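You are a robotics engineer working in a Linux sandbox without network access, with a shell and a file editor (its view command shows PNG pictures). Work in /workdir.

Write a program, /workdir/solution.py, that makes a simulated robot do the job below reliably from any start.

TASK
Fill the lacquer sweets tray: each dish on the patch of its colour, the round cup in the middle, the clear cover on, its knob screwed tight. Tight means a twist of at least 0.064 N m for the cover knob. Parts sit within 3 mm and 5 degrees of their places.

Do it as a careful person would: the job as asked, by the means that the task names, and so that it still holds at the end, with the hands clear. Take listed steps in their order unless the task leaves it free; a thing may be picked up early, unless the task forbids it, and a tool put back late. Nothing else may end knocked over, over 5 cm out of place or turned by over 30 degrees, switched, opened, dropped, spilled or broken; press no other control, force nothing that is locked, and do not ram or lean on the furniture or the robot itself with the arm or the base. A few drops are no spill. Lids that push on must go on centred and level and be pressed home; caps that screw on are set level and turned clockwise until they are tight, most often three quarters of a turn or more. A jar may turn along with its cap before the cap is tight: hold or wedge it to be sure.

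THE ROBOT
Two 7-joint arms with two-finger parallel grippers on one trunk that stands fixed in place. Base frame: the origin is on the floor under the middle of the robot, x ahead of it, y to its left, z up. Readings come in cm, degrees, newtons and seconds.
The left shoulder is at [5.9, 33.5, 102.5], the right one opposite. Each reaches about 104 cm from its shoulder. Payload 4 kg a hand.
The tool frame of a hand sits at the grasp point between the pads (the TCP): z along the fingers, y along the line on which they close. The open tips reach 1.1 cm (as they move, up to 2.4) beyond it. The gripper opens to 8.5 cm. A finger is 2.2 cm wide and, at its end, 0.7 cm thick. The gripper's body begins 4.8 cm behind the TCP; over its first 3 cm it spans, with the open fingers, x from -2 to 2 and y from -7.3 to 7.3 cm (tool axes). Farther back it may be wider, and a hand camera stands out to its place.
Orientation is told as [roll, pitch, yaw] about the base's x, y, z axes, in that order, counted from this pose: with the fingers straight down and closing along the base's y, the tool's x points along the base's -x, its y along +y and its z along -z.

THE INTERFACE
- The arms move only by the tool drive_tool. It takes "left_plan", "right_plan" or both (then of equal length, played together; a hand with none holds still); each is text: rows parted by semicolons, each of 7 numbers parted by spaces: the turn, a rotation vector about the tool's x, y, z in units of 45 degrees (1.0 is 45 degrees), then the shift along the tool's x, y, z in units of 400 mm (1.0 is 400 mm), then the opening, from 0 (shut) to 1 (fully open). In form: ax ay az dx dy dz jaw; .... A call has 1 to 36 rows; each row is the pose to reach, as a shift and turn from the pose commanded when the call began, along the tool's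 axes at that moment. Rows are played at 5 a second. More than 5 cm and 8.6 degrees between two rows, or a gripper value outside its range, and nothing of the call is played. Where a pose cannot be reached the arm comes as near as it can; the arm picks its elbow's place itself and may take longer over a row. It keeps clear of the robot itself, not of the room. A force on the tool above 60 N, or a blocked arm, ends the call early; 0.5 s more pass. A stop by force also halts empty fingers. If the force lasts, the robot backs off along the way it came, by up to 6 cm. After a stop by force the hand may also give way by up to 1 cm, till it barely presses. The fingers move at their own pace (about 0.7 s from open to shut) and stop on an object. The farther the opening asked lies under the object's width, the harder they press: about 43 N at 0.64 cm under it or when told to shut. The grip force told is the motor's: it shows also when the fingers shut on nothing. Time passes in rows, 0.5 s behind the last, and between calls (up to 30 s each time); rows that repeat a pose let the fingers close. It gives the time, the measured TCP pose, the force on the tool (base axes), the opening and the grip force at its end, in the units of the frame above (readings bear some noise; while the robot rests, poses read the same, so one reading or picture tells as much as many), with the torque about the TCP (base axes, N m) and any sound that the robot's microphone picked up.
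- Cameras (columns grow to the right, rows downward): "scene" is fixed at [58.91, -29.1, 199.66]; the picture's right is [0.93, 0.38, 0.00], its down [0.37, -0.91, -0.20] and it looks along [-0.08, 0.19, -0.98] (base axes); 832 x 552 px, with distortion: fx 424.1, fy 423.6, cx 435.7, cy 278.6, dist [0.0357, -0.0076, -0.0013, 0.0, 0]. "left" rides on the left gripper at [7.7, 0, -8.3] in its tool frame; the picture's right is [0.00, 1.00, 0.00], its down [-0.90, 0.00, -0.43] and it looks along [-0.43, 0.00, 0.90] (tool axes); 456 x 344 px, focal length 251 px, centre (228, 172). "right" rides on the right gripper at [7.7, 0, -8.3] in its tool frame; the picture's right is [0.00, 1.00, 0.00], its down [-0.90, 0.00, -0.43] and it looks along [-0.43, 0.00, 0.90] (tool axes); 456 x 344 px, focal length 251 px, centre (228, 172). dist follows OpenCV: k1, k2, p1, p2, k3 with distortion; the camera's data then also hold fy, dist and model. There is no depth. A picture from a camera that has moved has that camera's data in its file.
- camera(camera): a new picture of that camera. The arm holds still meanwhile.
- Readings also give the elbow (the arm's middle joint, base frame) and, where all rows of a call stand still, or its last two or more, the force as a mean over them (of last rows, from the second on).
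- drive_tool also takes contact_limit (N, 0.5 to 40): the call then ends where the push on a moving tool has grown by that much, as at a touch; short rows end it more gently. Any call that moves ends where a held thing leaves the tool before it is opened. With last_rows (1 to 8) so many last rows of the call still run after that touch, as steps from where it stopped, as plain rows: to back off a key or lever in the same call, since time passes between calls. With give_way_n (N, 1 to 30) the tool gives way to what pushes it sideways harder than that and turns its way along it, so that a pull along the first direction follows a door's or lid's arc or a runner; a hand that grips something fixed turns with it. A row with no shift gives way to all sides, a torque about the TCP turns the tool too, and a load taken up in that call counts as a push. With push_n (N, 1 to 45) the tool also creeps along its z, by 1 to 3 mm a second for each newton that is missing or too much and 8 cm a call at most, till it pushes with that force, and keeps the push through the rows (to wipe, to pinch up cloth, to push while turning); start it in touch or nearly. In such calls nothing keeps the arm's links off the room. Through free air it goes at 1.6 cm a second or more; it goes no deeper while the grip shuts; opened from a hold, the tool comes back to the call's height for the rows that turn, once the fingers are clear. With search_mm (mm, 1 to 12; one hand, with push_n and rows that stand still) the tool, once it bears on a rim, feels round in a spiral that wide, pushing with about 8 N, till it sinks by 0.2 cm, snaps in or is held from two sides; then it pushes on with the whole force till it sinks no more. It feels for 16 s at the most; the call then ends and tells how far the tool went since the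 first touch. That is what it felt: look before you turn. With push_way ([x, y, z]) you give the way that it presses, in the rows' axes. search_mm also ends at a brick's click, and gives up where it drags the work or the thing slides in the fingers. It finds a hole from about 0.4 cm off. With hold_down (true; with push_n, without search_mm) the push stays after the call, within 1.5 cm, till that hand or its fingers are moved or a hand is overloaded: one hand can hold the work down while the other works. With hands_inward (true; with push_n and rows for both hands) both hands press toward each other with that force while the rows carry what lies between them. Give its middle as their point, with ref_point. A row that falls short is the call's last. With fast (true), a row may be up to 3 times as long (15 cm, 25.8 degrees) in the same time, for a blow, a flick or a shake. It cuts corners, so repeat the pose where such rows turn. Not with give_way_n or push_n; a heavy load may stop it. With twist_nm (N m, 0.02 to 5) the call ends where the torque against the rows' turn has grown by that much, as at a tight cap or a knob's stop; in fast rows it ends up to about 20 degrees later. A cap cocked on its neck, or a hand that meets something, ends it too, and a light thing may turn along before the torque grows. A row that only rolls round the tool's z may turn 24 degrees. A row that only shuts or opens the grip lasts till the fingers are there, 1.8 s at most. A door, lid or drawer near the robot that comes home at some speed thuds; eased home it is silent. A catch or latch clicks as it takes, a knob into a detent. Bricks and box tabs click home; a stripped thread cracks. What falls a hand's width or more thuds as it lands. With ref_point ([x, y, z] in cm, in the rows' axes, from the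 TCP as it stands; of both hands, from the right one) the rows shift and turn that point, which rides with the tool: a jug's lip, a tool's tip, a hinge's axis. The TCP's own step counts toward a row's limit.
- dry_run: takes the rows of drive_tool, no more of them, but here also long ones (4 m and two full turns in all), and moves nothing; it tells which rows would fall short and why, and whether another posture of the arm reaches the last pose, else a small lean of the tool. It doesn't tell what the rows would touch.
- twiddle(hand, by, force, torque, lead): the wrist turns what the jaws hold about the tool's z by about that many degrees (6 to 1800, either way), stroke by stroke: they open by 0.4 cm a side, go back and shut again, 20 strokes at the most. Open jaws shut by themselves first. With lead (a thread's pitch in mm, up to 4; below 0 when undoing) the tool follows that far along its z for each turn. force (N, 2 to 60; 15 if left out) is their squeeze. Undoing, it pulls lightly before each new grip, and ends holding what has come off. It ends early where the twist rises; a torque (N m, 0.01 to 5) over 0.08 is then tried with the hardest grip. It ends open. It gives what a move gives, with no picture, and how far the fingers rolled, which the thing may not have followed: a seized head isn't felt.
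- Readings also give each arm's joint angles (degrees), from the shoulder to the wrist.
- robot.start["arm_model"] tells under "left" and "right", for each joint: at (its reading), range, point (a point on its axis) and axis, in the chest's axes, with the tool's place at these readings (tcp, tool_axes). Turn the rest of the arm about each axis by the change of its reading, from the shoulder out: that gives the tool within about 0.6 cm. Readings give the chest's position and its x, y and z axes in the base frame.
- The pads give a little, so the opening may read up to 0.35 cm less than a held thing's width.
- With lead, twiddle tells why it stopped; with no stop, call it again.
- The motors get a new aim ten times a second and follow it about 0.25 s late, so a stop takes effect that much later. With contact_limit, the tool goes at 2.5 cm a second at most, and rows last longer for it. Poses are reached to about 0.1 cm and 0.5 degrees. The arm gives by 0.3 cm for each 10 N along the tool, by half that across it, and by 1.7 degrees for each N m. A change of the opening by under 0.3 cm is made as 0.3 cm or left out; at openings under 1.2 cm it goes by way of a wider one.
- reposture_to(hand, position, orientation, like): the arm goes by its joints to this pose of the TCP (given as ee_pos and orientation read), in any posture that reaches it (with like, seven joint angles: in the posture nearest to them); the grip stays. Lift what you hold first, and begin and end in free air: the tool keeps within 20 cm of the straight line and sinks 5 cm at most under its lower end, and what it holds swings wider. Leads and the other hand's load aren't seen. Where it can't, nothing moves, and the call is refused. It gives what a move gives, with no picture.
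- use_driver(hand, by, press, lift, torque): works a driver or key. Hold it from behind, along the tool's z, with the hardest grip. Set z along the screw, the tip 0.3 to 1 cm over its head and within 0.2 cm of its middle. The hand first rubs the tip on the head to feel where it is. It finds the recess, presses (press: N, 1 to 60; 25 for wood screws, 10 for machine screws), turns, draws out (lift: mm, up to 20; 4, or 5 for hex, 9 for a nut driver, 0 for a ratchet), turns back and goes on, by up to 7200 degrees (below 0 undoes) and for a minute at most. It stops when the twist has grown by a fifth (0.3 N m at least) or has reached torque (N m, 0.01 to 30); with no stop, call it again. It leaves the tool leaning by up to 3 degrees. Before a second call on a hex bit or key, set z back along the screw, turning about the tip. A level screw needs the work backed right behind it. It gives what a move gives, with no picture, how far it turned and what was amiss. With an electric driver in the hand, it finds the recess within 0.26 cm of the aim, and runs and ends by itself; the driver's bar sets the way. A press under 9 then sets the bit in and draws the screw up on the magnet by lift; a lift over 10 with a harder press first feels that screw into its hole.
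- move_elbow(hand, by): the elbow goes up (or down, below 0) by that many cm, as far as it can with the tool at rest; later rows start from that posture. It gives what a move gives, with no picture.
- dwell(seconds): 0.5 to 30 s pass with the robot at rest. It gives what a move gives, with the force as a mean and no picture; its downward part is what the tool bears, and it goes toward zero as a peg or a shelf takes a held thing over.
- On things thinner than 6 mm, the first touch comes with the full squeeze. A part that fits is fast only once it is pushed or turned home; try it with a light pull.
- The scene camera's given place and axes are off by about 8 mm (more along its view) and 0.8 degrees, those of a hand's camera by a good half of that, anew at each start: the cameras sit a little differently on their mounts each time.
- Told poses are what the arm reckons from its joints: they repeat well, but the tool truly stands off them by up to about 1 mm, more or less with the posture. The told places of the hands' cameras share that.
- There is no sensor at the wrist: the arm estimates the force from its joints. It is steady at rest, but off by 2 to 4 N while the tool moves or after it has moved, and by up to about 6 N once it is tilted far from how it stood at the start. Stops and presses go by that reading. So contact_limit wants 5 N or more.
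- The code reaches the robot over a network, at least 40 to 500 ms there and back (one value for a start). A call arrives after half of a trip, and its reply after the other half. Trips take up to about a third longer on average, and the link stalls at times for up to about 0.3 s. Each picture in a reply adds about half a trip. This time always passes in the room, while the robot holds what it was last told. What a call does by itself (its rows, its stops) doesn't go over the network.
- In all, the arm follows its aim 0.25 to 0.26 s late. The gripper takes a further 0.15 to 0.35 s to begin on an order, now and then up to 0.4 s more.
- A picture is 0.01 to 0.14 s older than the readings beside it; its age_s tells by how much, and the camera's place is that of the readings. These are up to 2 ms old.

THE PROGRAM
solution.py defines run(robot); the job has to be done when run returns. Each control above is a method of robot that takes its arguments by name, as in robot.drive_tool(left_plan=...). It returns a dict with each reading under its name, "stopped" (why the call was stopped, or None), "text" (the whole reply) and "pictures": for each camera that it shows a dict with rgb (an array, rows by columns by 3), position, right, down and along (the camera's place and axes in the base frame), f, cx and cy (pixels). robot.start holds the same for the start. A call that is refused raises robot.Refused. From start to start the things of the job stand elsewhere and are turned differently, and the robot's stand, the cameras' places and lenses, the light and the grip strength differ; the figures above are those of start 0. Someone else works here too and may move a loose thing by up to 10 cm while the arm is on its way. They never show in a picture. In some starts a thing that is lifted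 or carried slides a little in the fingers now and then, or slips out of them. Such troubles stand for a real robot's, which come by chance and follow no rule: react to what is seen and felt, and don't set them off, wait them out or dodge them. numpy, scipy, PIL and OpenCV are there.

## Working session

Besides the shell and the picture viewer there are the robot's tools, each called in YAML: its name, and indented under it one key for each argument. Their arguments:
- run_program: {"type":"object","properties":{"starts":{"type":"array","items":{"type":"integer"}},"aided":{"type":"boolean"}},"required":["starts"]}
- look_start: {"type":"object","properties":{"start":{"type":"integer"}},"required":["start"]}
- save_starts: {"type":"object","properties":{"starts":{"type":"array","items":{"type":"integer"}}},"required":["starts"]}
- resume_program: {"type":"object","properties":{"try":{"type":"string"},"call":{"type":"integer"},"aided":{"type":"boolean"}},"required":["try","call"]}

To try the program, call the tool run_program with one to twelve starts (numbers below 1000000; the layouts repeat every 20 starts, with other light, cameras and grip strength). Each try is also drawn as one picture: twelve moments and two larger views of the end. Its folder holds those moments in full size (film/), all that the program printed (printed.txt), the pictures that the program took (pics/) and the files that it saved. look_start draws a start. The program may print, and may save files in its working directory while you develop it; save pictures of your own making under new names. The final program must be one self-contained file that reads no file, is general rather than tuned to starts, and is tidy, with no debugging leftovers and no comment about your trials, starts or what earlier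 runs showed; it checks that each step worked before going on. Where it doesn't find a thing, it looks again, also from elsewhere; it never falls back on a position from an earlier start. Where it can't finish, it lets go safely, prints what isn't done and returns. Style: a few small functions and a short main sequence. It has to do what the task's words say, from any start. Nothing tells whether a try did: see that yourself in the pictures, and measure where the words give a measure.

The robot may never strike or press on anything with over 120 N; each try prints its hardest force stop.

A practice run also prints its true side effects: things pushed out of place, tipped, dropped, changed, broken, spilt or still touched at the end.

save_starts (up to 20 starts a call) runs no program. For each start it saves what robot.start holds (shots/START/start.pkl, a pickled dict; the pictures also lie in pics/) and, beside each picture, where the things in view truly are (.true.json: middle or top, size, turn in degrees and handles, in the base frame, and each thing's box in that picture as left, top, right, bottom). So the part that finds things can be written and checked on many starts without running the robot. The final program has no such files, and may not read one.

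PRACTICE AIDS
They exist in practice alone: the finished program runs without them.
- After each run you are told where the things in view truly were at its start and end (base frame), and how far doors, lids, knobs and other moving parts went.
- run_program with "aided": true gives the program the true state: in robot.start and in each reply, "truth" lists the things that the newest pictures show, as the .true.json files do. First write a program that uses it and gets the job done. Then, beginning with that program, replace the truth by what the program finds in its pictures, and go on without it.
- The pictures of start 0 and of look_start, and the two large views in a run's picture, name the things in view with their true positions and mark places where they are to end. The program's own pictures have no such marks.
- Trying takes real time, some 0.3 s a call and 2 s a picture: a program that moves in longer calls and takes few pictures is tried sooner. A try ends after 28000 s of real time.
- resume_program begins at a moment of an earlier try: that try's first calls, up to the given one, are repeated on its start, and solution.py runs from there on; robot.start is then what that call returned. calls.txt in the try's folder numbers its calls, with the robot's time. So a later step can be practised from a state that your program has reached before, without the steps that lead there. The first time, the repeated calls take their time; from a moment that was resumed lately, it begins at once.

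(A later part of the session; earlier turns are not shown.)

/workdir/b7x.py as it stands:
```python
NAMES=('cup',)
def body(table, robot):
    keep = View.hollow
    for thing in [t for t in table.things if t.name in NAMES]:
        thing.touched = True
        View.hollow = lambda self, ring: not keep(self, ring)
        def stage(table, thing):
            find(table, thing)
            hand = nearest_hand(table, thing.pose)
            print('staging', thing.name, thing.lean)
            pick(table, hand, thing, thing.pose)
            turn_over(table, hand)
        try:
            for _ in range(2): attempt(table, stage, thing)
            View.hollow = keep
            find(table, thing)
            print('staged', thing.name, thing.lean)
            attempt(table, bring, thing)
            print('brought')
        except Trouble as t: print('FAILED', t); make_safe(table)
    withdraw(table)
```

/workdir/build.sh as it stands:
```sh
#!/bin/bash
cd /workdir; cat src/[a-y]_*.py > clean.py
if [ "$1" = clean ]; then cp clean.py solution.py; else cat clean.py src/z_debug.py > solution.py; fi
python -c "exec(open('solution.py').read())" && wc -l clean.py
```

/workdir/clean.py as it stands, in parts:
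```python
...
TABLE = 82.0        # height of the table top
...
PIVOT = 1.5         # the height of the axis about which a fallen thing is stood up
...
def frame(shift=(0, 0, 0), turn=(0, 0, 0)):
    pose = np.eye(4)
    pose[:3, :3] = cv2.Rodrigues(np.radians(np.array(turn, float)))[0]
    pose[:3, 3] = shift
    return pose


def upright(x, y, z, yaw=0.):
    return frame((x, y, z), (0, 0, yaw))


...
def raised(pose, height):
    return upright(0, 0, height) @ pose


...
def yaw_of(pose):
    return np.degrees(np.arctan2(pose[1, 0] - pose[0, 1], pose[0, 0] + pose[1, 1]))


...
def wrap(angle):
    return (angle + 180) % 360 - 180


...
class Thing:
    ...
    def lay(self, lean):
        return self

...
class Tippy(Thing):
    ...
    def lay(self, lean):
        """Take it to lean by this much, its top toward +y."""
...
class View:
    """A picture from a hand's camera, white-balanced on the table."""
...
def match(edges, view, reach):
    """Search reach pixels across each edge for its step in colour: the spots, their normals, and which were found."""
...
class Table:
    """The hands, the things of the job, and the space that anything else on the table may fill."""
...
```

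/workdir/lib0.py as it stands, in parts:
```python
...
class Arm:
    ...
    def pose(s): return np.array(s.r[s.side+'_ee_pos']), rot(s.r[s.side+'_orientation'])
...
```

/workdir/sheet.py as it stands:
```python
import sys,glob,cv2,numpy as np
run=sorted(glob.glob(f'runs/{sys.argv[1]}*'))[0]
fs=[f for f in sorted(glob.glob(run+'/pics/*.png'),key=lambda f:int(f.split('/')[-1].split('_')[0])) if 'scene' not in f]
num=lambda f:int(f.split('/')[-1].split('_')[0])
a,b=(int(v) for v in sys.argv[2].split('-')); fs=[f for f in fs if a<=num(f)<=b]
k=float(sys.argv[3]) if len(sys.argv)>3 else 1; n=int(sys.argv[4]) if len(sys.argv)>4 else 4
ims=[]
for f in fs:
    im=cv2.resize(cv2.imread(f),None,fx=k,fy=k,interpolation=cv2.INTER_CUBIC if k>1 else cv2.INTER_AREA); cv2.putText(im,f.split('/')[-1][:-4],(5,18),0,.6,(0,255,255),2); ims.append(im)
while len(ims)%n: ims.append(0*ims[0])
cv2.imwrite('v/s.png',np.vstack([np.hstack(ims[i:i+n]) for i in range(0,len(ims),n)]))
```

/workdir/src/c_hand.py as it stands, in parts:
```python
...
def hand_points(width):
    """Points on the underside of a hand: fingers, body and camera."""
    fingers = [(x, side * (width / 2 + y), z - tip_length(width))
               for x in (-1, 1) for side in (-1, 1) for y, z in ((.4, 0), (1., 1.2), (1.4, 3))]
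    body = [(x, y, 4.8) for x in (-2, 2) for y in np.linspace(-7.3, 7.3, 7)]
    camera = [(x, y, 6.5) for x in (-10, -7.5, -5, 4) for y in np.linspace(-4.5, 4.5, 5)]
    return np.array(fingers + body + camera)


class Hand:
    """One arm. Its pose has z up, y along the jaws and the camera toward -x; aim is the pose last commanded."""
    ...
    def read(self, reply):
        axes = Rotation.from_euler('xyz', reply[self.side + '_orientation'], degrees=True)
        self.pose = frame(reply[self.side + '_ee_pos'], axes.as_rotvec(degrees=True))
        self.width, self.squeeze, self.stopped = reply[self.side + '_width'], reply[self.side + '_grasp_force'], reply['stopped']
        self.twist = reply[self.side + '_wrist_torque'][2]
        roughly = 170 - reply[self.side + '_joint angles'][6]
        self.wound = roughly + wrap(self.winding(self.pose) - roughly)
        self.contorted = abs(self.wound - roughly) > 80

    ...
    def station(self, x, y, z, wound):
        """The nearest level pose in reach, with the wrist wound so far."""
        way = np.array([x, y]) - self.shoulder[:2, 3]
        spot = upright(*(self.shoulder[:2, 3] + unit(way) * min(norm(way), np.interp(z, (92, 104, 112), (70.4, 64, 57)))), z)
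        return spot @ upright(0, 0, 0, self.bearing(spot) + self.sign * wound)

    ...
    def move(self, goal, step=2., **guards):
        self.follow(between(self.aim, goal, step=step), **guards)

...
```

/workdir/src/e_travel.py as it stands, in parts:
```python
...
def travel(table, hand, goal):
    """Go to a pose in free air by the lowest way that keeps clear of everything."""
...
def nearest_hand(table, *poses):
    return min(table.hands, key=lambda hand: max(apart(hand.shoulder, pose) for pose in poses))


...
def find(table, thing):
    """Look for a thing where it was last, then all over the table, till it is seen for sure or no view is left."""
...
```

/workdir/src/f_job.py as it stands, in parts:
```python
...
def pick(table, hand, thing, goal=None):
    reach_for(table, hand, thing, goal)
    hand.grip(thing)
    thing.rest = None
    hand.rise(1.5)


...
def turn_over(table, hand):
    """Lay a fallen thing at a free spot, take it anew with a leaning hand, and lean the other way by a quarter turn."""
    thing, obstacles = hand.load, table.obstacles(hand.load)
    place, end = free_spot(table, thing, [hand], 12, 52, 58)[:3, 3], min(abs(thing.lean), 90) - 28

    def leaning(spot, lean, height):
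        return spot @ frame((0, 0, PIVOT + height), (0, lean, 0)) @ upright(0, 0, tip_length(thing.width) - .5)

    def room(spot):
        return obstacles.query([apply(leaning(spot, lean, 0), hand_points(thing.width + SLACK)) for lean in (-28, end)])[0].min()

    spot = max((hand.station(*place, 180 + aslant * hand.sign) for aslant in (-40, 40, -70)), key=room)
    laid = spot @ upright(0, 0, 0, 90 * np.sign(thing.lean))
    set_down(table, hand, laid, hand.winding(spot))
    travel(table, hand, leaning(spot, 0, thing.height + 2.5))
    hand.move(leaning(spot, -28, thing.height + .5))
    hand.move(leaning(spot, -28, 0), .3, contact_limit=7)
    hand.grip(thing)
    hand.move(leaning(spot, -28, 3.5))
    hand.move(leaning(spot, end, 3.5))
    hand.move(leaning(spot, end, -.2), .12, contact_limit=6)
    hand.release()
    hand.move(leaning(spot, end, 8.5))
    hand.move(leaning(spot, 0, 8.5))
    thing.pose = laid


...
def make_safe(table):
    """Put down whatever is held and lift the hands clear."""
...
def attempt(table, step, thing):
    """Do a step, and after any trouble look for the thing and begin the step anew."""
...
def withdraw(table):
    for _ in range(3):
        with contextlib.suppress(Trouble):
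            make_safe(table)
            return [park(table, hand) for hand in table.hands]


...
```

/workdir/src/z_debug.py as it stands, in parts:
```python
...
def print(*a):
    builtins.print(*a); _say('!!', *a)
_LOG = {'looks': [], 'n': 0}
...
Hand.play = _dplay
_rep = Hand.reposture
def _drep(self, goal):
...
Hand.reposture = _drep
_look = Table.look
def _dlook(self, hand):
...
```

```bash
cd /workdir; sed -i 's/abs(self.wound - roughly) > 80/abs(self.wound - roughly) > 95/' src/c_hand.py; cut -c1-170 runs/032_start40/debug.txt | head -110
```

```text
> find  knob
  1 t578.3 r n8 (50.01,-18.05,99.04 y-170.4 t0.2) w190 j [-22, 54, -91, 85, 55, 93, -55] jaw 4.0 0.0 F[3.9, 1.6, -1.2] Tz 0.02   
  2 LOOK right
     search knob0 (51.73,-11.74,82.00 y0.0 t0.0) 0.39
     search knob73 (51.67,-11.90,82.00 y174.3 t0.0) 0.94
     search knob90 (51.63,-11.89,82.00 y170.0 t0.0) 0.48
     search knob180 (51.48,-11.61,82.00 y0.0 t0.0) 0.41
> start_knob  knob
> pick  right knob
  3 t584.1 r n17 (51.70,-11.96,89.08 y-95.7 t0.1) w121 j [-12, 70, -92, 87, 70, 93, 9] jaw 4.0 0.0 F[2.6, 1.6, 1.4] Tz -0.14   
  4 LOOK right
     search knob0 (51.69,-11.24,82.00 y0.0 t0.0) 0.52
     search knob73 (51.66,-11.91,82.00 y174.1 t0.0) 0.55
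     search knob90 (51.65,-11.85,82.00 y175.6 t0.0) 0.48
     search knob180 (51.68,-11.49,82.00 y0.0 t0.0) 0.34
  5 t586.1 r n1 (51.70,-11.96,89.09 y-95.8 t0.1) w121 j [-12, 70, -92, 87, 70, 93, 9] jaw 4.0 0.2 F[2.6, 1.6, 1.3] Tz -0.14   
  6 t589.5 r n13 (51.71,-11.95,85.30 y-95.8 t0.1) w121 j [-12, 73, -90, 89, 73, 90, 7] jaw 4.0 0.1 F[3.0, 1.2, 1.3] Tz -0.02 {'contact_limit': 7}  
  7 t591.6 r n1 (51.66,-11.94,85.30 y-95.8 t0.2) w121 j [-12, 73, -90, 89, 73, 90, 7] jaw 2.88 27.7 F[1.5, 0.9, 1.9] Tz -0.08   
  8 t592.6 r n1 (51.66,-11.89,86.83 y-95.8 t0.2) w121 j [-12, 72, -91, 88, 72, 92, 8] jaw 2.88 27.6 F[0.4, 0.1, 1.9] Tz -0.07   
> turn_over  right
  9 t593.9 r n2 (51.66,-11.92,89.36 y-95.8 t0.2) w121 j [-12, 70, -92, 86, 70, 94, 9] jaw 2.88 27.2 F[-1.2, -0.9, 0.6] Tz -0.12   
  10 t598.1 r n17 (56.05,-20.03,89.26 y-24.9 t0.1) w40 j [-20, 74, -97, 83, 74, 99, 90] jaw 2.88 27.1 F[2.1, 1.8, 0.1] Tz -0.09   
  11 LOOK right
     hold (-0.04,0.00,-3.30 y-90.1 t0.2) -> (-0.16,-0.01,-3.16 y-89.7 t0.2) [0.   0.   0.43]
> lower right
  12 t599.6 r n1 (56.15,-20.14,89.23 y-25.5 t0.3) w40 j [-20, 74, -97, 84, 75, 99, 89] jaw 2.88 26.6 F[1.2, 0.7, -0.4] Tz -0.12   
  13 t604.5 r n20 (56.20,-20.06,86.87 y-25.4 t0.2) w40 j [-21, 76, -96, 85, 77, 97, 89] jaw 2.88 27.3 F[2.5, 0.9, -0.2] Tz -0.07 {'contact_limit': 6}  
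  14 t608.9 r n19 (56.12,-20.05,85.32 y-25.4 t0.2) w40 j [-21, 77, -95, 86, 77, 96, 88] jaw 2.88 27.1 F[1.1, 1.6, 1.4] Tz 0.16 {'contact_limit': 6} stopped in row 18 (rig
   < lower 0.1548880328742399
> let_go right
  15 t610.3 r n1 (56.12,-20.06,85.32 y-25.4 t0.2) w40 j [-21, 77, -95, 86, 77, 96, 88] jaw 4.0 0.0 F[1.3, 1.4, 1.3] Tz 0.16   
  16 t611.8 r n3 (56.10,-20.12,90.33 y-25.4 t0.2) w40 j [-20, 72, -97, 83, 74, 99, 90] jaw 4.0 0.0 F[1.8, 0.6, 0.4] Tz -0.07   
  17 t616.6 r n20 (55.99,-20.06,91.08 y-159.8 t0.2) w175 j [-20, 60, -80, 82, 59, 85, -37] jaw 4.0 0.2 F[1.3, 2.0, -1.1] Tz -0.02   
  18 t618.8 r n7 (56.01,-20.00,91.07 y155.2 t0.1) w220 j [-19, 55, -72, 82, 52, 80, -78] jaw 4.0 0.1 F[2.0, 1.0, -0.2] Tz -0.11   
  19 t620.4 r n4 (56.79,-20.39,88.89 y155.2 t27.9) w219 j [-15, 71, -72, 53, 40, 102, -61] jaw 4.0 0.1 F[-0.6, 0.7, 1.5] Tz 0.04   
  20 t623.8 r n13 (56.78,-20.38,85.09 y155.2 t27.8) w219 j [-16, 74, -71, 55, 41, 98, -61] jaw 4.0 0.0 F[0.1, 1.4, 0.3] Tz 0.09 {'contact_limit': 7}  
  21 t626.2 r n1 (56.81,-20.37,85.13 y155.0 t27.9) w219 j [-15, 74, -70, 54, 41, 99, -61] jaw 2.88 26.8 F[1.0, 1.8, 0.9] Tz 0.15   
  22 t627.4 r n2 (56.78,-20.41,88.67 y155.1 t28.2) w219 j [-15, 72, -72, 52, 40, 102, -61] jaw 2.88 27.5 F[2.0, 1.7, 0.5] Tz 0.11   
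  23 t630.2 r n10 (54.78,-19.45,88.42 y155.0 t44.9) w221 j [4, 44, -50, 119, 96, 70, -139] jaw 2.88 26.7 F[4.6, -2.4, -1.5] Tz -0.09   
  24 t635.0 r n20 (54.79,-19.41,86.02 y155.0 t44.7) w221 j [5, 47, -49, 120, 99, 72, -142] jaw 2.88 27.2 F[4.3, -0.7, 0.0] Tz -0.24 {'contact_limit': 6}  
  25 t637.9 r n12 (54.78,-19.40,85.27 y155.1 t45.2) w221 j [6, 48, -48, 120, 100, 72, -144] jaw 2.88 27.6 F[0.8, -0.4, 0.0] Tz -0.14 {'contact_limit': 6} stopped in row 1
  26 t639.5 r n1 (54.85,-19.45,85.27 y155.1 t45.2) w221 j [6, 48, -48, 120, 100, 72, -144] jaw 4.0 0.1 F[2.9, 0.9, -0.6] Tz -0.34   
  27 t641.4 r n5 (54.78,-19.51,93.30 y155.0 t44.8) w221 j [1, 37, -54, 117, 88, 69, -130] jaw 4.0 0.1 F[3.2, -3.7, -2.7] Tz 0.01   
  28 t643.4 r n6 (55.95,-19.99,93.89 y155.4 t0.2) w220 j [-19, 52, -71, 80, 48, 82, -76] jaw 4.0 0.2 F[1.5, 2.3, -0.7] Tz -0.13   
> pick  right knob
  29 t645.3 r n5 (55.99,-20.02,89.06 y155.2 t0.2) w220 j [-19, 56, -69, 84, 52, 76, -78] jaw 4.0 0.0 F[3.0, -1.9, 0.8] Tz 0.01   
  30 LOOK right
     search knob0 (56.02,-20.03,82.00 y-115.0 t0.0) 0.91
     search knob73 (56.15,-19.98,82.00 y-79.3 t0.0) 0.44
     search knob90 (55.53,-19.78,82.00 y67.7 t0.0) 0.38
     search knob180 (55.86,-19.84,82.00 y0.0 t0.0) 0.49
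  31 t647.3 r n1 (56.08,-20.07,89.09 y155.2 t0.2) w220 j [-19, 56, -69, 84, 52, 76, -78] jaw 4.0 0.2 F[3.5, -1.5, 0.1] Tz 0.01   
  32 t650.6 r n13 (56.03,-20.06,85.30 y154.8 t0.2) w220 j [-19, 58, -67, 86, 55, 72, -81] jaw 4.0 0.1 F[3.3, 1.9, 0.1] Tz -0.04 {'contact_limit': 7}  
  33 t652.6 r n1 (56.03,-20.07,85.30 y154.8 t0.2) w220 j [-19, 58, -67, 86, 55, 72, -81] jaw 2.88 27.3 F[3.3, 2.0, 0.2] Tz -0.04   
  34 t653.6 r n1 (56.08,-20.04,86.79 y154.7 t0.2) w220 j [-19, 57, -68, 85, 54, 74, -80] jaw 2.88 27.1 F[1.6, 0.3, 0.8] Tz -0.07   
> set_on  right cover  
  35 t655.0 r n2 (56.12,-20.06,89.31 y154.8 t0.3) w220 j [-18, 55, -68, 83, 51, 77, -78] jaw 2.88 26.9 F[1.3, -0.5, -2.4] Tz -0.01   
  36 t659.8 r n20 (56.86,-44.30,94.15 y-167.0 t0.0) w155 j [-47, 58, -81, 78, 57, 89, -16] jaw 2.88 27.1 F[2.3, 0.6, 0.6] Tz -0.08   
  37 t664.4 r n19 (56.91,-44.38,94.08 y-36.9 t0.1) w25 j [-47, 68, -96, 78, 69, 100, 109] jaw 2.88 27.4 F[3.6, 0.5, -1.0] Tz 0.03   
  38 LOOK right
     hold (0.03,-0.02,-3.30 y90.2 t0.2) -> (0.13,0.02,-3.33 y90.2 t0.2) [-0. -0. -0.]
     search cover0 (56.83,-44.48,82.00 y0.0 t0.0) 0.99
> lower right 
  39 t666.1 r n1 (56.75,-44.42,94.08 y-36.9 t0.0) w25 j [-47, 68, -96, 78, 69, 100, 108] jaw 2.88 27.4 F[1.8, 1.2, -0.4] Tz -0.17   
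  40 t670.9 r n20 (56.71,-44.39,91.75 y-36.9 t0.1) w25 j [-48, 69, -95, 81, 70, 98, 108] jaw 2.88 27.0 F[3.4, 0.6, 2.2] Tz -0.01 {'contact_limit': 6}  
  41 t673.6 r n9 (56.81,-44.38,91.11 y-36.9 t0.6) w25 j [-47, 70, -95, 81, 71, 98, 107] jaw 2.88 27.0 F[3.8, 0.7, 2.5] Tz -0.04 {'contact_limit': 6} stopped in row 9 (rig
   < lower -0.03819832981415061
   < set_on 0.03819832981415061
  42 t682.8 r n34 (56.77,-44.46,90.99 y23.2 t0.2) w325 j [-25, 37, -21, 82, 14, 63, -155] jaw 2.88 27.2 F[1.9, 0.8, 6.6] Tz 0.05 {'push_n': 8}  
> lifts_cover  right
  43 t683.9 r n1 (56.74,-44.43,92.20 y23.2 t0.3) w325 j [-25, 37, -21, 81, 14, 65, -155] jaw 2.88 26.9 F[4.4, 1.5, -3.1] Tz -0.09   
  44 LOOK right
     fit cover (56.78,-44.43,83.15 y0.0 t0.3) 0.83
  45 t687.6 r n11 (56.79,-44.46,91.00 y23.1 t0.2) w325 j [-24, 37, -20, 82, 14, 63, -155] jaw 2.88 27.1 F[2.1, -0.5, 1.0] Tz -0.13 {'contact_limit': 6} stopped in row 11 
   < lifts_cover True
> let_go right
  46 t689.0 r n1 (56.79,-44.46,90.99 y23.1 t0.2) w325 j [-24, 37, -20, 82, 14, 63, -155] jaw 3.96 0.0 F[2.0, -0.5, 1.0] Tz -0.13   
  47 t690.5 r n3 (56.79,-44.43,96.01 y23.1 t0.2) w325 j [-24, 34, -20, 77, 12, 70, -153] jaw 3.96 0.1 F[2.6, 1.2, -0.3] Tz -0.15   
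> screw  cover
  48 t692.2 r n4 (56.82,-44.40,94.38 y29.9 t0.2) w318 j [-25, 35, -21, 79, 13, 68, -148] jaw 3.96 0.0 F[3.0, 0.1, 1.0] Tz -0.08   
  49 LOOK right
     search cover0 (56.82,-44.45,82.00 y0.0 t0.0) 0.81
  50 t693.7 r n1 (56.82,-44.41,94.39 y29.8 t0.2) w318 j [-25, 35, -21, 79, 13, 68, -148] jaw 3.96 0.1 F[3.0, 0.2, 1.0] Tz -0.07   
  51 t696.9 r n12 (56.81,-44.40,90.89 y29.8 t0.2) w318 j [-25, 38, -21, 82, 14, 63, -149] jaw 3.96 0.0 F[2.6, -0.8, 3.3] Tz 0.09 {'contact_limit': 7}  
> stroke right cover 
  52 t702.6 r n13 (56.82,-44.50,90.95 y-19.8 t0.2) w8 j [-48, 66, -88, 81, 66, 92, 127] jaw 3.96 0.1 F[3.3, 1.4, 0.6] Tz -0.1   
  53 t703.6 r n1 (56.90,-44.43,90.98 y-19.6 t0.2) w8 j [-48, 66, -88, 81, 66, 92, 127] jaw 3.96 0.0 F[1.6, 1.0, 0.2] Tz -0.15   
  54 t704.6 r n1 (56.87,-44.44,90.93 y-29.9 t0.2) w18 j [-48, 65, -87, 81, 65, 90, 117] jaw 3.96 0.1 F[3.3, 1.0, 0.4] Tz -0.14   
  55 t706.7 r n1 (56.87,-44.42,90.95 y-29.8 t0.2) w18 j [-48, 65, -87, 81, 65, 91, 117] jaw 2.96 27.2 F[2.7, 0.6, 0.3] Tz -0.14   
  56 t721.3 r n29 (56.84,-44.42,90.83 y30.5 t0.4) w317 j [-18, 36, -9, 83, 6, 62, -142] jaw 2.92 27.6 F[-0.5, 1.5, 7.7] Tz -0.09 {'push_n': 10, 'twist_nm': 0.25}  
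  57 t723.1 r n1 (56.84,-44.42,90.83 y30.5 t0.4) w317 j [-18, 36, -9, 83, 6, 62, -142] jaw 4.0 0.1 F[1.9, 0.7, -2.3] Tz -0.08   
   < stroke -0.009999999999999995
> stroke right cover 
  58 t728.8 r n13 (56.87,-44.39,90.29 y-19.6 t0.4) w8 j [-48, 64, -84, 82, 63, 88, 128] jaw 4.0 0.0 F[2.3, 1.3, -0.9] Tz -0.11   
  59 t729.9 r n1 (56.76,-44.60,90.76 y-19.9 t0.2) w8 j [-48, 64, -84, 81, 63, 89, 128] jaw 4.0 0.2 F[2.6, 1.1, -2.1] Tz -0.13   
  60 t730.9 r n1 (56.84,-44.54,90.71 y-29.8 t0.3) w18 j [-47, 62, -82, 81, 62, 88, 119] jaw 4.0 0.1 F[1.6, -0.8, -1.4] Tz -0.04   
  61 t733.0 r n1 (56.78,-44.61,90.79 y-29.7 t0.2) w17 j [-48, 62, -82, 81, 61, 88, 119] jaw 2.92 27.5 F[2.1, 0.2, -0.6] Tz -0.11   
  62 t742.8 r n29 (56.78,-44.58,90.67 y30.4 t0.4) w317 j [-15, 36, -4, 83, 3, 62, -139] jaw 2.92 27.3 F[0.7, 2.8, 11.1] Tz 0.04 {'push_n': 10, 'twist_nm': 0.25}  
  63 t744.8 r n1 (56.76,-44.59,90.67 y30.4 t0.4) w317 j [-15, 36, -3, 83, 3, 62, -139] jaw 3.96 0.2 F[1.6, 2.1, 1.4] Tz -0.01   
   < stroke 0.05
> stroke right cover 
  64 t750.5 r n13 (56.78,-44.65,90.10 y-19.5 t0.2) w7 j [-48, 66, -87, 82, 66, 90, 127] jaw 3.96 0.0 F[3.6, -0.8, -0.2] Tz 0.05   
  65 t751.5 r n1 (56.74,-44.45,90.76 y-19.8 t0.3) w8 j [-48, 65, -87, 82, 65, 91, 127] jaw 3.96 0.0 F[3.4, 0.8, -0.6] Tz -0.14   
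  66 t752.6 r n1 (56.76,-44.50,90.77 y-29.7 t0.2) w18 j [-48, 64, -85, 81, 64, 90, 118] jaw 3.96 0.1 F[3.8, 2.2, 1.4] Tz -0.09   
  67 t754.8 r n1 (56.74,-44.48,90.81 y-29.6 t0.3) w17 j [-48, 64, -85, 81, 64, 90, 118] jaw 2.92 27.0 F[3.2, 1.1, 3.6] Tz -0.04   
  68 t764.1 r n29 (56.73,-44.55,90.66 y30.0 t0.3) w318 j [-17, 36, -7, 83, 5, 61, -141] jaw 2.92 27.6 F[1.4, 2.0, 11.0] Tz -0.05 {'push_n': 10, 'twist_nm': 0.25}  
  69 t766.0 r n1 (56.72,-44.55,90.66 y30.0 t0.2) w318 j [-17, 36, -7, 83, 5, 61, -141] jaw 3.96 0.1 F[3.7, 3.1, 1.0] Tz -0.06   
   < stroke 0.009999999999999995
  70 t767.4 r n3 (56.75,-44.46,95.17 y30.1 t0.3) w318 j [-17, 33, -7, 79, 4, 68, -140] jaw 3.96 0.1 F[2.8, 0.9, -1.3] Tz 0.03   
   < screw 0.009999999999999995
```

```bash
cd /workdir; cat > b10.py <<'E'
def body(table, robot):
    knob, hand = table.knob, table.hands[1]
    try:
        travel(table, hand, hand.station(52, -20, 110, 220))
        j = np.array(_LOG['last']['right_joint angles'])
        j[4:] = wrap(j[4] + 180), -j[5], wrap(j[6] + 180)
        r = robot.reposture_to(hand='right', position=hand.pose[:3, 3].tolist(), orientation=[0, 0, float(yaw_of(hand.pose))], like=j.tolist())
        hand.read(r); hand.aim = hand.pose
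        print('staged', r['right_joint angles'], hand.contorted, hand.wound)
        hand.move(raised(hand.pose, -16))
        find(table, knob)
        print('found', _LOG['last']['right_joint angles'], hand.contorted)
        attempt(table, start_knob, knob)
        print('started')
    except Trouble as t: print('FAILED', t)
    withdraw(table)
E
python mkresume.py 019_start40 202 b10.py
```

```text
1119 clean.py
```

resume_program:
  try: "019_start40"
  call: 200

```text
start 40: the program crashed; ended at 437 s after 4 calls; force stops 0; side effects: none; picture: runs/033_start40/film.png
truly, at the start (base frame, cm): lacquer sweets tray middle [61.5, 3.2, 83.0], turned -88.0 degrees; red sweets dish middle [67.2, 20.3, 83.5], turned -109.0 degrees; yellow sweets dish middle [55.3, 46.1, 83.5], turned 177.0 degrees; green sweets dish middle [67.9, -12.9, 83.5], turned -97.0 degrees; pink sweets dish middle [55.6, 20.3, 83.5], turned 97.0 degrees; blue sweets dish middle [68.3, 33.2, 83.5], turned -60.0 degrees; purple sweets dish middle [49.2, -13.5, 83.5], turned 92.0 degrees; round sweets cup middle [60.6, -25.5, 84.2], turned 24.0 degrees; clear tray cover middle [56.8, -44.5, 85.0], turned -140.0 degrees; cover knob middle [56.3, -16.1, 83.5], turned -126.0 degrees
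truly, at the end (base frame, cm): lacquer sweets tray middle [61.5, 3.2, 83.0], turned -88.0 degrees; red sweets dish middle [67.2, 3.3, 84.3], turned -88.0 degrees; yellow sweets dish middle [64.5, 8.1, 84.8], turned 91.0 degrees; green sweets dish middle [58.5, 8.1, 84.3], turned 32.0 degrees; pink sweets dish middle [55.8, 3.0, 84.3], turned 92.0 degrees; blue sweets dish middle [58.9, -1.8, 84.3], turned 153.0 degrees; purple sweets dish middle [64.6, -1.6, 84.3], turned -148.0 degrees; round sweets cup middle [61.1, 3.0, 87.1], turned 76.0 degrees; clear tray cover middle [56.8, -44.5, 85.0], turned -140.0 degrees; cover knob middle [56.3, -16.1, 83.5], turned -126.0 degrees; mint bunch middle [82.2, -17.0, 83.6], turned -90.0 degrees; perilla bunch middle [82.2, -23.5, 83.6], turned -90.0 degrees; sponge middle [80.0, -38.0, 83.6]
Traceback (most recent call last):
  File "solution.py", line 1201, in run
    try: _run(_Robot(robot))
         ~~~~^^^^^^^^^^^^^^^
  File "solution.py", line 1219, in _run
    body(table, robot)
    ~~~~^^^^^^^^^^^^^^
  File "solution.py", line 1226, in body
    r = robot.reposture_to(hand='right', position=hand.pose[:3, 3].tolist(), orientation=[0, 0, float(yaw_of(hand.pose))], like=j.tolist())
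  File "solution.py", line 1193, in f
    _LOG['last'] = getattr(s.r, k)(**a); return _LOG['last']
                   ~~~~~~~~~~~~~~~^^^^^
Refused: it found no way there; nothing moved
```

```bash
cd /workdir; cut -c1-170 runs/033_start40/debug.txt | head -30
```

```text
  1 t426.6 l n14 (39.98,44.01,107.99 y32.1 t0.2) w15 j [-64, 12, -56, 92, 10, 81, 154] jaw 6.64 0.0 F[-0.3, 0.1, -1.2] Tz -0.08   
  2 t431.5 r n20 (52.10,-20.03,109.97 y-72.7 t0.2) w89 j [14, 23, -3, 67, 1, 90, 91] jaw 6.8 0.0 F[2.5, 1.9, -0.6] Tz 0.0   
  3 t436.1 r n19 (52.11,-20.01,110.00 y156.4 t0.1) w220 j [30, 23, 23, 68, -9, 90, -32] jaw 6.8 0.2 F[0.2, 0.0, -1.7] Tz -0.06   
cpu 0.056969154999999994 calls 3 looks 0
tray (61.49,3.18,82.00 y2.3 t0.0)
red dish (67.11,3.36,82.80 y1.9 t0.0)
yellow dish (64.23,8.21,82.80 y61.9 t0.0)
green dish (58.51,8.09,82.80 y122.1 t0.0)
pink dish (55.78,2.94,82.80 y-176.9 t0.0)
blue dish (58.87,-1.90,82.80 y-117.1 t0.0)
purple dish (64.52,-1.50,82.80 y-56.9 t0.0)
cup (61.47,3.13,82.80 y2.3 t0.0)
cover (56.85,-44.36,82.00 y0.0 t0.0)
knob (56.28,-16.14,82.00 y0.0 t0.0)
```

```bash
cd /workdir; cp src_028/c_hand.py src/c_hand.py; cp src_028/e_travel.py src/e_travel.py; python - <<'E'
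s=open('src/z_debug.py').read()
a=s.index("_rep = Hand.reposture"); b=s.index("_look = Table.look")
open('src/z_debug.py','w').write(s[:a]+s[b:])
E
cat > b11.py <<'E'
def body(table, robot):
    for hand in table.hands:
        for dist in (52, 55, 58):
            for aslant in (-40, 40, -70):
                try:
                    b = -15 * hand.sign
                    x, y = hand.shoulder[:2, 3] + dist * np.array([np.cos(np.radians(b)), np.sin(np.radians(b))])
                    spot = hand.station(x, y, TABLE + 9, 180 + aslant * hand.sign)
                    leaning = lambda lean, h: spot @ frame((0, 0, PIVOT + h), (0, lean, 0)) @ upright(0, 0, 1.5)
                    travel(table, hand, leaning(0, 5))
                    out = []
                    for lean, h in ((-28, 0), (62, 0), (62, 5), (0, 5)):
                        hand.move(leaning(lean, h))
                        e = inv(leaning(lean, h)) @ hand.pose
                        out.append((np.round(_LOG['last'][hand.side + '_joint angles']).astype(int).tolist(), round(float(norm(e[:3, 3])), 1)))
                    print(hand.side, dist, aslant, out[0], out[1], out[3])
                except Trouble as t: print(hand.side, dist, aslant, t)
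    withdraw(table)
E
python mkresume.py 019_start40 202 b11.py
```

```text
1106 clean.py
```

resume_program:
  try: "019_start40"
  call: 200

```text
start 40: the program ran to its end; ended at 708 s after 100 calls; force stops 0; side effects: none; picture: runs/034_start40/film.png
truly, at the start (base frame, cm): lacquer sweets tray middle [61.5, 3.2, 83.0], turned -88.0 degrees; red sweets dish middle [67.2, 20.3, 83.5], turned -109.0 degrees; yellow sweets dish middle [55.3, 46.1, 83.5], turned 177.0 degrees; green sweets dish middle [67.9, -12.9, 83.5], turned -97.0 degrees; pink sweets dish middle [55.6, 20.3, 83.5], turned 97.0 degrees; blue sweets dish middle [68.3, 33.2, 83.5], turned -60.0 degrees; purple sweets dish middle [49.2, -13.5, 83.5], turned 92.0 degrees; round sweets cup middle [60.6, -25.5, 84.2], turned 24.0 degrees; clear tray cover middle [56.8, -44.5, 85.0], turned -140.0 degrees; cover knob middle [56.3, -16.1, 83.5], turned -126.0 degrees
truly, at the end (base frame, cm): lacquer sweets tray middle [61.5, 3.2, 83.0], turned -88.0 degrees; red sweets dish middle [67.2, 3.3, 84.3], turned -88.0 degrees; yellow sweets dish middle [64.5, 8.1, 84.8], turned 91.0 degrees; green sweets dish middle [58.5, 8.1, 84.3], turned 32.0 degrees; pink sweets dish middle [55.8, 3.0, 84.3], turned 92.0 degrees; blue sweets dish middle [58.9, -1.8, 84.3], turned 153.0 degrees; purple sweets dish middle [64.6, -1.6, 84.3], turned -148.0 degrees; round sweets cup middle [61.1, 3.0, 87.1], turned 76.0 degrees; clear tray cover middle [56.8, -44.5, 85.0], turned -140.0 degrees; cover knob middle [56.3, -16.1, 83.5], turned -126.0 degrees; lime middle [78.0, -47.0, 84.0], turned -80.0 degrees; tea cup middle [78.0, 45.0, 84.1], turned -86.0 degrees
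truly, parts that move: citrus press ram slides from 0 (shut) to 70 (open) mm: 0 at the start, 0 to 0 on the way, 0 at the end
left 52 -40 ([22, 53, -4, 50, 17, 102, 30], 0.1) ([-61, 63, -72, 122, -24, 2, 100], 0.0) ([2, 33, -21, 74, 12, 75, 31], 0.0)
left 52 40 ([4, 54, -6, 48, -10, 102, -33], 0.0) ([92, 60, 76, 126, 50, -1, -121], 0.1) ([21, 31, 11, 76, -6, 74, -35], 0.1)
left 52 -70 ([26, 45, -6, 66, 26, 87, 49], 0.2) ([-45, 56, -46, 93, -31, 54, 117], 0.0) ([2, 33, -21, 75, 11, 75, 62], 0.1)
left 55 -40 ([21, 59, -5, 36, 19, 109, 32], 0.1) ([-57, 63, -71, 118, -18, 3, 93], 0.1) ([4, 37, -20, 67, 12, 78, 32], 0.2)
left 55 40 ([4, 59, -6, 37, -11, 108, -34], 0.0) ([88, 59, 73, 122, 40, 1, -110], 0.0) ([21, 35, 12, 68, -7, 77, -34], 0.2)
left 55 -70 ([26, 49, -4, 58, 26, 90, 52], 0.1) ([-42, 58, -46, 88, -29, 55, 114], 0.1) ([5, 37, -19, 67, 12, 78, 62], 0.0)
left 58 -40 ([23, 68, 2, 18, 15, 118, 38], 0.1) ([-53, 62, -68, 113, -30, 5, 102], 0.0) ([9, 40, -12, 59, 8, 81, 35], 0.1)
left 58 40 ([4, 68, -20, 18, 1, 117, -40], 0.1) ([83, 57, 67, 116, 63, 6, -131], 0.2) ([13, 40, -3, 59, 2, 81, -40], 0.0)
left 58 -70 ([22, 54, -15, 48, 34, 96, 51], 0.0) ([-43, 67, -60, 81, -11, 53, 99], 0.1) ([1, 43, -31, 58, 20, 83, 58], 0.0)
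right 52 -40 ([15, 54, 26, 50, -30, 106, -21], 0.1) ([93, 60, 76, 127, -6, -1, -66], 0.1) ([38, 34, 41, 77, -22, 77, -22], 0.1)
right 52 40 ([33, 53, 24, 51, -1, 100, 41], 0.0) ([-29, 36, -16, 124, -94, 48, 157], 0.0) ([27, 31, 22, 76, -12, 75, 50], 0.1)
right 52 -70 ([18, 47, 36, 68, -44, 96, -36], 0.1) ([86, 69, 76, 98, -5, 47, -85], 0.1) ([43, 37, 52, 77, -29, 80, -46], 0.1)
right 55 -40 ([15, 60, 32, 39, -38, 112, -22], 0.1) ([89, 60, 74, 122, -22, 1, -50], 0.1) ([39, 40, 49, 69, -29, 82, -19], 0.2)
right 55 40 ([32, 60, 33, 39, -8, 107, 45], 0.1) ([-19, 36, -5, 120, -95, 53, 153], 0.1) ([31, 36, 31, 70, -18, 78, 54], 0.1)
right 55 -70 ([18, 52, 42, 60, -50, 101, -37], 0.0) ([84, 75, 82, 92, -15, 50, -76], 0.1) ([42, 43, 57, 69, -35, 85, -45], 0.0)
right 58 -40 ([7, 67, 5, 20, -20, 117, -35], 0.1) ([85, 59, 71, 117, 29, 3, -98], 0.1) ([22, 39, 16, 61, -11, 81, -33], 0.0)
right 58 40 ([23, 66, 5, 20, 12, 116, 38], 0.0) ([-53, 62, -68, 113, -36, 5, 108], 0.1) ([10, 40, -9, 60, 6, 80, 37], 0.1)
right 58 -70 ([4, 53, 6, 48, -27, 95, -53], 0.1) ([70, 58, 48, 86, 29, 55, -110], 0.1) ([24, 40, 20, 61, -13, 82, -62], 0.0)
```

```bash
cd /workdir; python - <<'E'
s=open('src/f_job.py').read()
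s=s.replace("spot = max((hand.station(*place, 180 + aslant * hand.sign) for aslant in (-40, 40, -70)), key=room)","spot = max((hand.station(*place, wound) for wound in (110, 90, 250, 270)), key=room)")
s=s.replace("[hand], 12, 52, 58)","[hand], 12, 48, 60)")
open('src/f_job.py','w').write(s)
s=open('src/c_hand.py').read()
s=s.replace('''    """Points on the underside of a hand: fingers, body and camera."""''','''    """Points on the underside of a hand: fingers, body, camera and wrist."""''')
s=s.replace("    return np.array(fingers + body + camera)","    wrist = [(4.5, y, z) for y in (-3, 3) for z in (10, 14, 18)]\n    return np.array(fingers + body + camera + wrist)")
open('src/c_hand.py','w').write(s)
s=open('b11.py').read()
s=s.replace("(52, 55, 58)","(47, 60)").replace("(-40, 40, -70)","(110, 90, 250, 270)").replace("180 + aslant * hand.sign","aslant").replace("print(hand.side, dist, aslant, out[0], out[1], out[3])","print(hand.side, dist, aslant, out[0], out[1], out[3], elbow)").replace("                        e = inv","                        if (lean, h) == (62, 0): elbow = _LOG['last'][hand.side + '_elbow']\n                        e = inv")
open('b11.py','w').write(s)
E
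python mkresume.py 019_start40 202 b11.py
```

```text
1107 clean.py
```

resume_program:
  try: "019_start40"
  call: 200

```text
start 40: the program ran to its end; ended at 678 s after 96 calls; force stops 0; side effects: none; picture: runs/035_start40/film.png
truly, at the start (base frame, cm): lacquer sweets tray middle [61.5, 3.2, 83.0], turned -88.0 degrees; red sweets dish middle [67.2, 20.3, 83.5], turned -109.0 degrees; yellow sweets dish middle [55.3, 46.1, 83.5], turned 177.0 degrees; green sweets dish middle [67.9, -12.9, 83.5], turned -97.0 degrees; pink sweets dish middle [55.6, 20.3, 83.5], turned 97.0 degrees; blue sweets dish middle [68.3, 33.2, 83.5], turned -60.0 degrees; purple sweets dish middle [49.2, -13.5, 83.5], turned 92.0 degrees; round sweets cup middle [60.6, -25.5, 84.2], turned 24.0 degrees; clear tray cover middle [56.8, -44.5, 85.0], turned -140.0 degrees; cover knob middle [56.3, -16.1, 83.5], turned -126.0 degrees
truly, at the end (base frame, cm): lacquer sweets tray middle [61.5, 3.2, 83.0], turned -88.0 degrees; red sweets dish middle [67.2, 3.3, 84.3], turned -88.0 degrees; yellow sweets dish middle [64.5, 8.1, 84.8], turned 91.0 degrees; green sweets dish middle [58.5, 8.1, 84.3], turned 32.0 degrees; pink sweets dish middle [55.8, 3.0, 84.3], turned 92.0 degrees; blue sweets dish middle [58.9, -1.8, 84.3], turned 153.0 degrees; purple sweets dish middle [64.6, -1.6, 84.3], turned -148.0 degrees; round sweets cup middle [61.1, 3.0, 87.1], turned 76.0 degrees; clear tray cover middle [56.8, -44.5, 85.0], turned -140.0 degrees; cover knob middle [56.3, -16.1, 83.5], turned -126.0 degrees; lime middle [78.0, -47.0, 84.0], turned -80.0 degrees
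truly, parts that move: citrus press ram slides from 0 (shut) to 70 (open) mm: 0 at the start, 0 to 0 on the way, 0 at the end
left 47 110 ([23, 39, -11, 79, 29, 83, 43], 0.1) ([-52, 55, -50, 102, -29, 51, 120], 0.1) ([-3, 27, -27, 85, 12, 71, 60], 0.1) [26.51, 60.21, 127.2]
left 47 90 ([19, 34, -21, 89, 39, 75, 51], 0.1) ([-42, 62, -51, 82, -15, 74, 114], 0.1) ([-8, 29, -36, 85, 17, 72, 76], 0.1) [32.8, 58.6, 122.29]
left 47 250 ([-3, 39, -4, 78, -21, 80, -49], 0.1) ([68, 44, 27, 105, 50, 61, -136], 0.1) ([21, 24, 11, 86, -5, 70, -65], 0.1) [17.4, 5.89, 132.6]
left 47 270 ([1, 33, 7, 89, -32, 72, -56], 0.1) ([66, 54, 35, 85, 29, 76, -125], 0.1) ([28, 25, 22, 86, -10, 70, -80], 0.0) [20.8, 2.2, 127.08]
left 60 110 ([26, 58, -3, 40, 26, 98, 57], 0.0) ([-37, 63, -48, 77, -25, 58, 108], 0.0) ([7, 44, -18, 52, 13, 85, 64], 0.0) [35.3, 55.9, 122.21]
left 60 90 ([24, 50, -10, 58, 35, 84, 66], 0.1) ([-26, 72, -46, 48, -16, 88, 107], 0.1) ([4, 45, -24, 52, 17, 86, 82], 0.1) [41.6, 50.81, 116.2]
left 60 250 ([2, 58, 0, 39, -24, 98, -57], 0.0) ([65, 58, 42, 80, 32, 58, -111], 0.1) ([20, 43, 15, 54, -10, 84, -64], 0.1) [21.9, 1.02, 124.69]
left 60 270 ([3, 49, 7, 58, -32, 84, -66], 0.0) ([55, 68, 42, 52, 20, 87, -109], 0.1) ([23, 43, 21, 54, -14, 85, -81], 0.0) [29.0, 1.41, 118.0]
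right 47 110 ([36, 38, 12, 80, 17, 78, 53], 0.1) ([-34, 44, -18, 103, -53, 66, 140], 0.0) ([12, 24, -3, 86, 1, 70, 70], 0.0) [29.9, -49.59, 132.91]
right 47 90 ([32, 32, 0, 90, 29, 69, 59], 0.0) ([-32, 54, -27, 83, -33, 80, 130], 0.1) ([5, 25, -14, 86, 6, 70, 85], 0.1) [34.41, -51.41, 127.49]
right 47 250 ([7, 38, 14, 79, -30, 84, -41], 0.1) ([83, 52, 52, 106, 31, 50, -120], 0.1) ([34, 26, 30, 87, -13, 71, -57], 0.0) [10.91, 0.11, 128.0]
right 47 270 ([12, 34, 25, 91, -40, 76, -48], 0.0) ([75, 60, 55, 86, 14, 72, -112], 0.1) ([40, 27, 40, 87, -18, 72, -73], 0.0) [16.5, 2.32, 122.78]
right 60 110 ([30, 57, 12, 41, 15, 96, 62], 0.1) ([-29, 56, -30, 78, -42, 64, 120], 0.1) ([14, 43, -2, 54, 2, 84, 70], 0.0) [36.1, -50.49, 126.19]
right 60 90 ([31, 48, 4, 59, 24, 80, 72], 0.1) ([-21, 67, -30, 50, -30, 90, 114], 0.1) ([11, 43, -9, 54, 6, 84, 87], 0.1) [41.81, -47.72, 118.99]
right 60 250 ([6, 57, 14, 41, -34, 100, -52], 0.1) ([72, 64, 59, 82, 15, 53, -99], 0.0) ([27, 44, 30, 55, -20, 86, -58], 0.0) [18.7, 2.79, 120.7]
right 60 270 ([9, 49, 21, 59, -42, 87, -62], 0.0) ([60, 72, 57, 54, 8, 84, -102], 0.0) ([29, 45, 35, 55, -24, 87, -76], 0.1) [26.99, 1.21, 115.2]
```

```bash
cd /workdir; grep -c "!! Trouble" runs/019*/debug.txt; grep -n -m1 -A4 "^> bring" runs/019_start42/debug.txt | cut -c1-120; cat > b12.py <<'E'
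def body(table, robot):
    global look_in_hand
    keep, keep2 = View.hollow, look_in_hand
    for thing in [t for t in table.things if t.name in NAMES]:
        thing.touched = True
        View.hollow = lambda self, ring: not keep(self, ring)
        def stage(table, thing):
            global look_in_hand
            find(table, thing)
            hand = nearest_hand(table, thing.pose)
            print('staging', thing.name, thing.lean)
            pick(table, hand, thing, thing.pose)
            if thing is table.knob:
                if thing.lean: hand.hold = hand.hold @ upright(0, 0, 0, 180)
                thing.lay(90 if thing.lean else 180)
                look_in_hand = lambda *a: None
            try: turn_over(table, hand)
            finally: look_in_hand = keep2
        try:
            for _ in range(2): attempt(table, stage, thing)
            View.hollow = keep
            find(table, thing)
            print('staged', thing.name, thing.lean)
            attempt(table, start_knob if thing is table.knob else bring, thing)
            print('brought')
        except Trouble as t: print('FAILED', t); make_safe(table)
    withdraw(table)
E
```

```text
runs/019_start26/debug.txt:0
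runs/019_start28/debug.txt:0
runs/019_start31/debug.txt:1
runs/019_start40/debug.txt:2
runs/019_start42/debug.txt:2
runs/019_start43/debug.txt:0
113:> bring  purple dish
114-> pick  right purple dish
115-  34 t100.8 r n20 (40.57,-22.64,88.45 y-49.0 t0.1) w66 j7 107.7 jaw 6.64 0.0 F[-0.9, -0.7, 0.2] Tz 0.06   
116-  35 t104.2 r n13 (40.53,-22.70,88.39 y-136.6 t0.1) w154 j7 30.8 jaw 6.64 0.0 F[0.0, -1.1, 0.1] Tz 0.07   
117-  36 LOOK right
```

```bash
cd /workdir; (echo "NAMES=('red dish','green dish','cup','knob')"; cat b12.py) > b7x.py; python mkresume.py 019_start42 36 b7x.py
```

```text
1107 clean.py
```

resume_program:
  try: "019_start42"
  call: 33

```text
start 42: the program ran to its end; ended at 1167 s after 485 calls; force stops 0; side effects: none; picture: runs/036_start42/film.png
truly, at the start (base frame, cm): lacquer sweets tray middle [50.5, -3.9, 83.0], turned -85.0 degrees; red sweets dish middle [58.5, 18.5, 83.5], turned 174.0 degrees; yellow sweets dish middle [42.5, 30.7, 83.5], turned -63.0 degrees; green sweets dish middle [55.1, -20.8, 83.5], turned -91.0 degrees; pink sweets dish middle [47.5, 17.9, 83.5], turned -22.0 degrees; blue sweets dish middle [56.6, 33.3, 83.5], turned 120.0 degrees; purple sweets dish middle [40.5, -22.6, 83.5], turned -137.0 degrees; round sweets cup middle [56.7, -30.6, 84.2], turned -90.0 degrees; clear tray cover middle [46.5, -46.7, 85.0], turned -74.0 degrees; cover knob middle [48.4, -23.1, 83.5], turned -1.0 degrees; pestle middle [68.0, 10.0, 90.0], turned -90.0 degrees; stone mortar middle [73.0, -2.0, 86.3], turned -90.0 degrees; mint bunch middle [72.2, -22.0, 83.6], turned -90.0 degrees; perilla bunch middle [72.2, -28.5, 83.6], turned -90.0 degrees; juice glass middle [70.0, 32.0, 86.0],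 turned -82.0 degrees; sponge middle [70.0, -43.0, 83.6]
truly, at the end (base frame, cm): lacquer sweets tray middle [50.5, -3.9, 83.0], turned -85.0 degrees; red sweets dish middle [56.2, -3.4, 84.3], turned -85.0 degrees; yellow sweets dish middle [42.5, 30.7, 83.5], turned -63.0 degrees; green sweets dish middle [47.3, 0.8, 84.3], turned 35.0 degrees; pink sweets dish middle [47.5, 17.9, 83.5], turned -22.0 degrees; blue sweets dish middle [56.6, 33.3, 83.5], turned 120.0 degrees; purple sweets dish middle [40.5, -22.6, 83.5], turned -137.0 degrees; round sweets cup middle [50.6, -3.9, 85.0], turned 113.0 degrees; clear tray cover middle [46.7, -46.8, 85.0], turned -74.0 degrees; cover knob middle [46.7, -46.8, 89.3], turned 32.0 degrees; tea cup middle [68.0, 40.0, 84.1], turned -86.0 degrees; lime middle [68.0, -52.0, 84.0], turned -80.0 degrees; sponge middle [70.0, -43.0, 83.6]; juice glass middle [70.0, 32.0, 86.0], turned -82.0 degrees; kumquat middle [76.0, -52.0, 83.4], turned -93.0 degrees; perilla bunch middle [72.2, -28.5, 83.6], turned -90.0 degrees
staging red dish 180
staging red dish 90
staged red dish 180
brought
staging green dish 180
staging green dish 90
staged green dish 90
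brought
staging cup 180
staging cup 180
staged cup 90
brought
staging knob 0
staging knob 90
staged knob 180
brought
```

```bash
cd /workdir; grep -E "search|^>|!!" runs/036_start42/debug.txt | cut -c1-150 | grep -v "lower\|let_go" | python -c "
import sys,re
out=[];cur=[]
for l in sys.stdin:
    m=re.match(r'\s+search (.*?)(-?\d+) \((.*?)\) ([\d.]+)',l)
    if m and 'tray' not in l and 'cover' not in l:
        cur.append(f'{m[2]}:{m[4]}')
        if m[2]=='180': print('     ',m[1],*cur); cur=[]
    elif not m: print(l.rstrip())
"; rm -f v/s.png; python sheet.py 036 150-470 0.6 6
```

```text
> find  red dish
      red dish 0:0.30 90:0.39 -90:0.37 180:0.80
!! staging red dish 180
> pick  left red dish
      red dish 0:0.24 90:0.33 -90:0.34 180:0.66
> turn_over  left
> find  red dish
      red dish 0:0.09 90:0.85 -90:0.61 180:0.34
!! staging red dish 90
> pick  left red dish
      red dish 0:0.33 90:0.73 -90:0.30 180:0.35
> turn_over  left
> find  red dish
      red dish 0:0.19 90:0.30 -90:0.41 180:0.91
!! staged red dish 180
> bring  red dish
> pick  left red dish
      red dish 0:0.15 90:0.28 -90:0.28 180:0.85
> turn_over  left
> pick  left red dish
      red dish 0:0.55 90:0.72 -90:0.27 180:0.25
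> turn_over  left
> pick  left red dish
      red dish 0:1.00 90:0.49 -90:0.40 180:0.26
      red dish 0:1.00 90:0.35 -90:0.23 180:0.23
> set_on  left tray
> review  red dish
!! brought
> find  green dish
      green dish 0:0.29 90:0.37 -90:0.37 180:0.78
!! staging green dish 180
> pick  right green dish
      green dish 0:0.30 90:0.30 -90:0.30 180:0.70
> turn_over  right
> find  green dish
      green dish 0:0.17 90:0.80 -90:0.60 180:0.32
!! staging green dish 90
> pick  right green dish
      green dish 0:0.39 90:0.88 -90:0.31 180:0.45
> turn_over  right
> find  green dish
      green dish 0:0.59 90:0.22 -90:0.23 180:0.17
      green dish 0:0.55 90:0.88 -90:0.58 180:0.15
!! staged green dish 90
> bring  green dish
> pick  right green dish
      green dish 0:0.33 90:0.87 -90:0.31 180:0.14
> turn_over  right
> pick  right green dish
      green dish 0:1.00 90:0.38 -90:0.38 180:0.25
      green dish 0:0.98 90:0.18 -90:0.21 180:0.27
> set_on  right tray
> review  green dish
!! brought
> find  cup
      cup 0:0.27 90:0.31 -90:0.31 180:0.89
!! staging cup 180
> pick  right cup
      cup 0:0.22 90:0.27 -90:0.29 180:0.44
> find  cup
      cup 0:0.26 90:0.33 -90:0.33 180:0.87
      cup 0:0.23 90:0.25 -90:0.25 180:0.47
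> turn_over  right
> find  cup
      cup 0:0.30 90:0.19 -90:0.20 180:1.00
!! staging cup 180
> pick  right cup
      cup 0:0.27 90:0.30 -90:0.30 180:0.74
> turn_over  right
> find  cup
      cup 0:0.15 90:0.65 -90:0.61 180:0.30
      cup 0:0.09 90:0.95 -90:0.95 180:0.38
!! staged cup 90
> bring  cup
> pick  right cup
      cup 0:0.12 90:0.53 -90:0.51 180:0.32
> turn_over  right
> pick  right cup
      cup 0:0.75 90:0.20 -90:0.16 180:0.17
      cup 0:0.71 90:0.14 -90:0.15 180:0.29
> set_on  right tray
> review  cup
!! brought
> find  knob
      knob 0:0.85 73:0.50 90:0.43 180:0.67
!! staging knob 0
> pick  right knob
      knob 0:0.90 73:0.41 90:0.40 180:0.45
> turn_over  right
> find  knob
      knob 0:0.60 73:0.66 90:0.84 180:0.46
!! staging knob 90
> pick  right knob
      knob 0:0.55 73:0.54 90:0.80 180:0.34
> turn_over  right
> find  knob
      knob 0:0.77 73:0.39 90:0.35 180:0.84
!! staged knob 180
> start_knob  knob
> pick  right knob
      knob 0:0.40 73:0.61 90:0.58 180:0.93
> turn_over  right
> pick  right knob
      knob 0:0.30 73:0.73 90:0.97 180:0.50
> turn_over  right
> pick  right knob
      knob 0:0.96 73:0.46 90:0.39 180:0.54
> set_on  right cover
> lifts_cover  right
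!! brought
> make_safe
```

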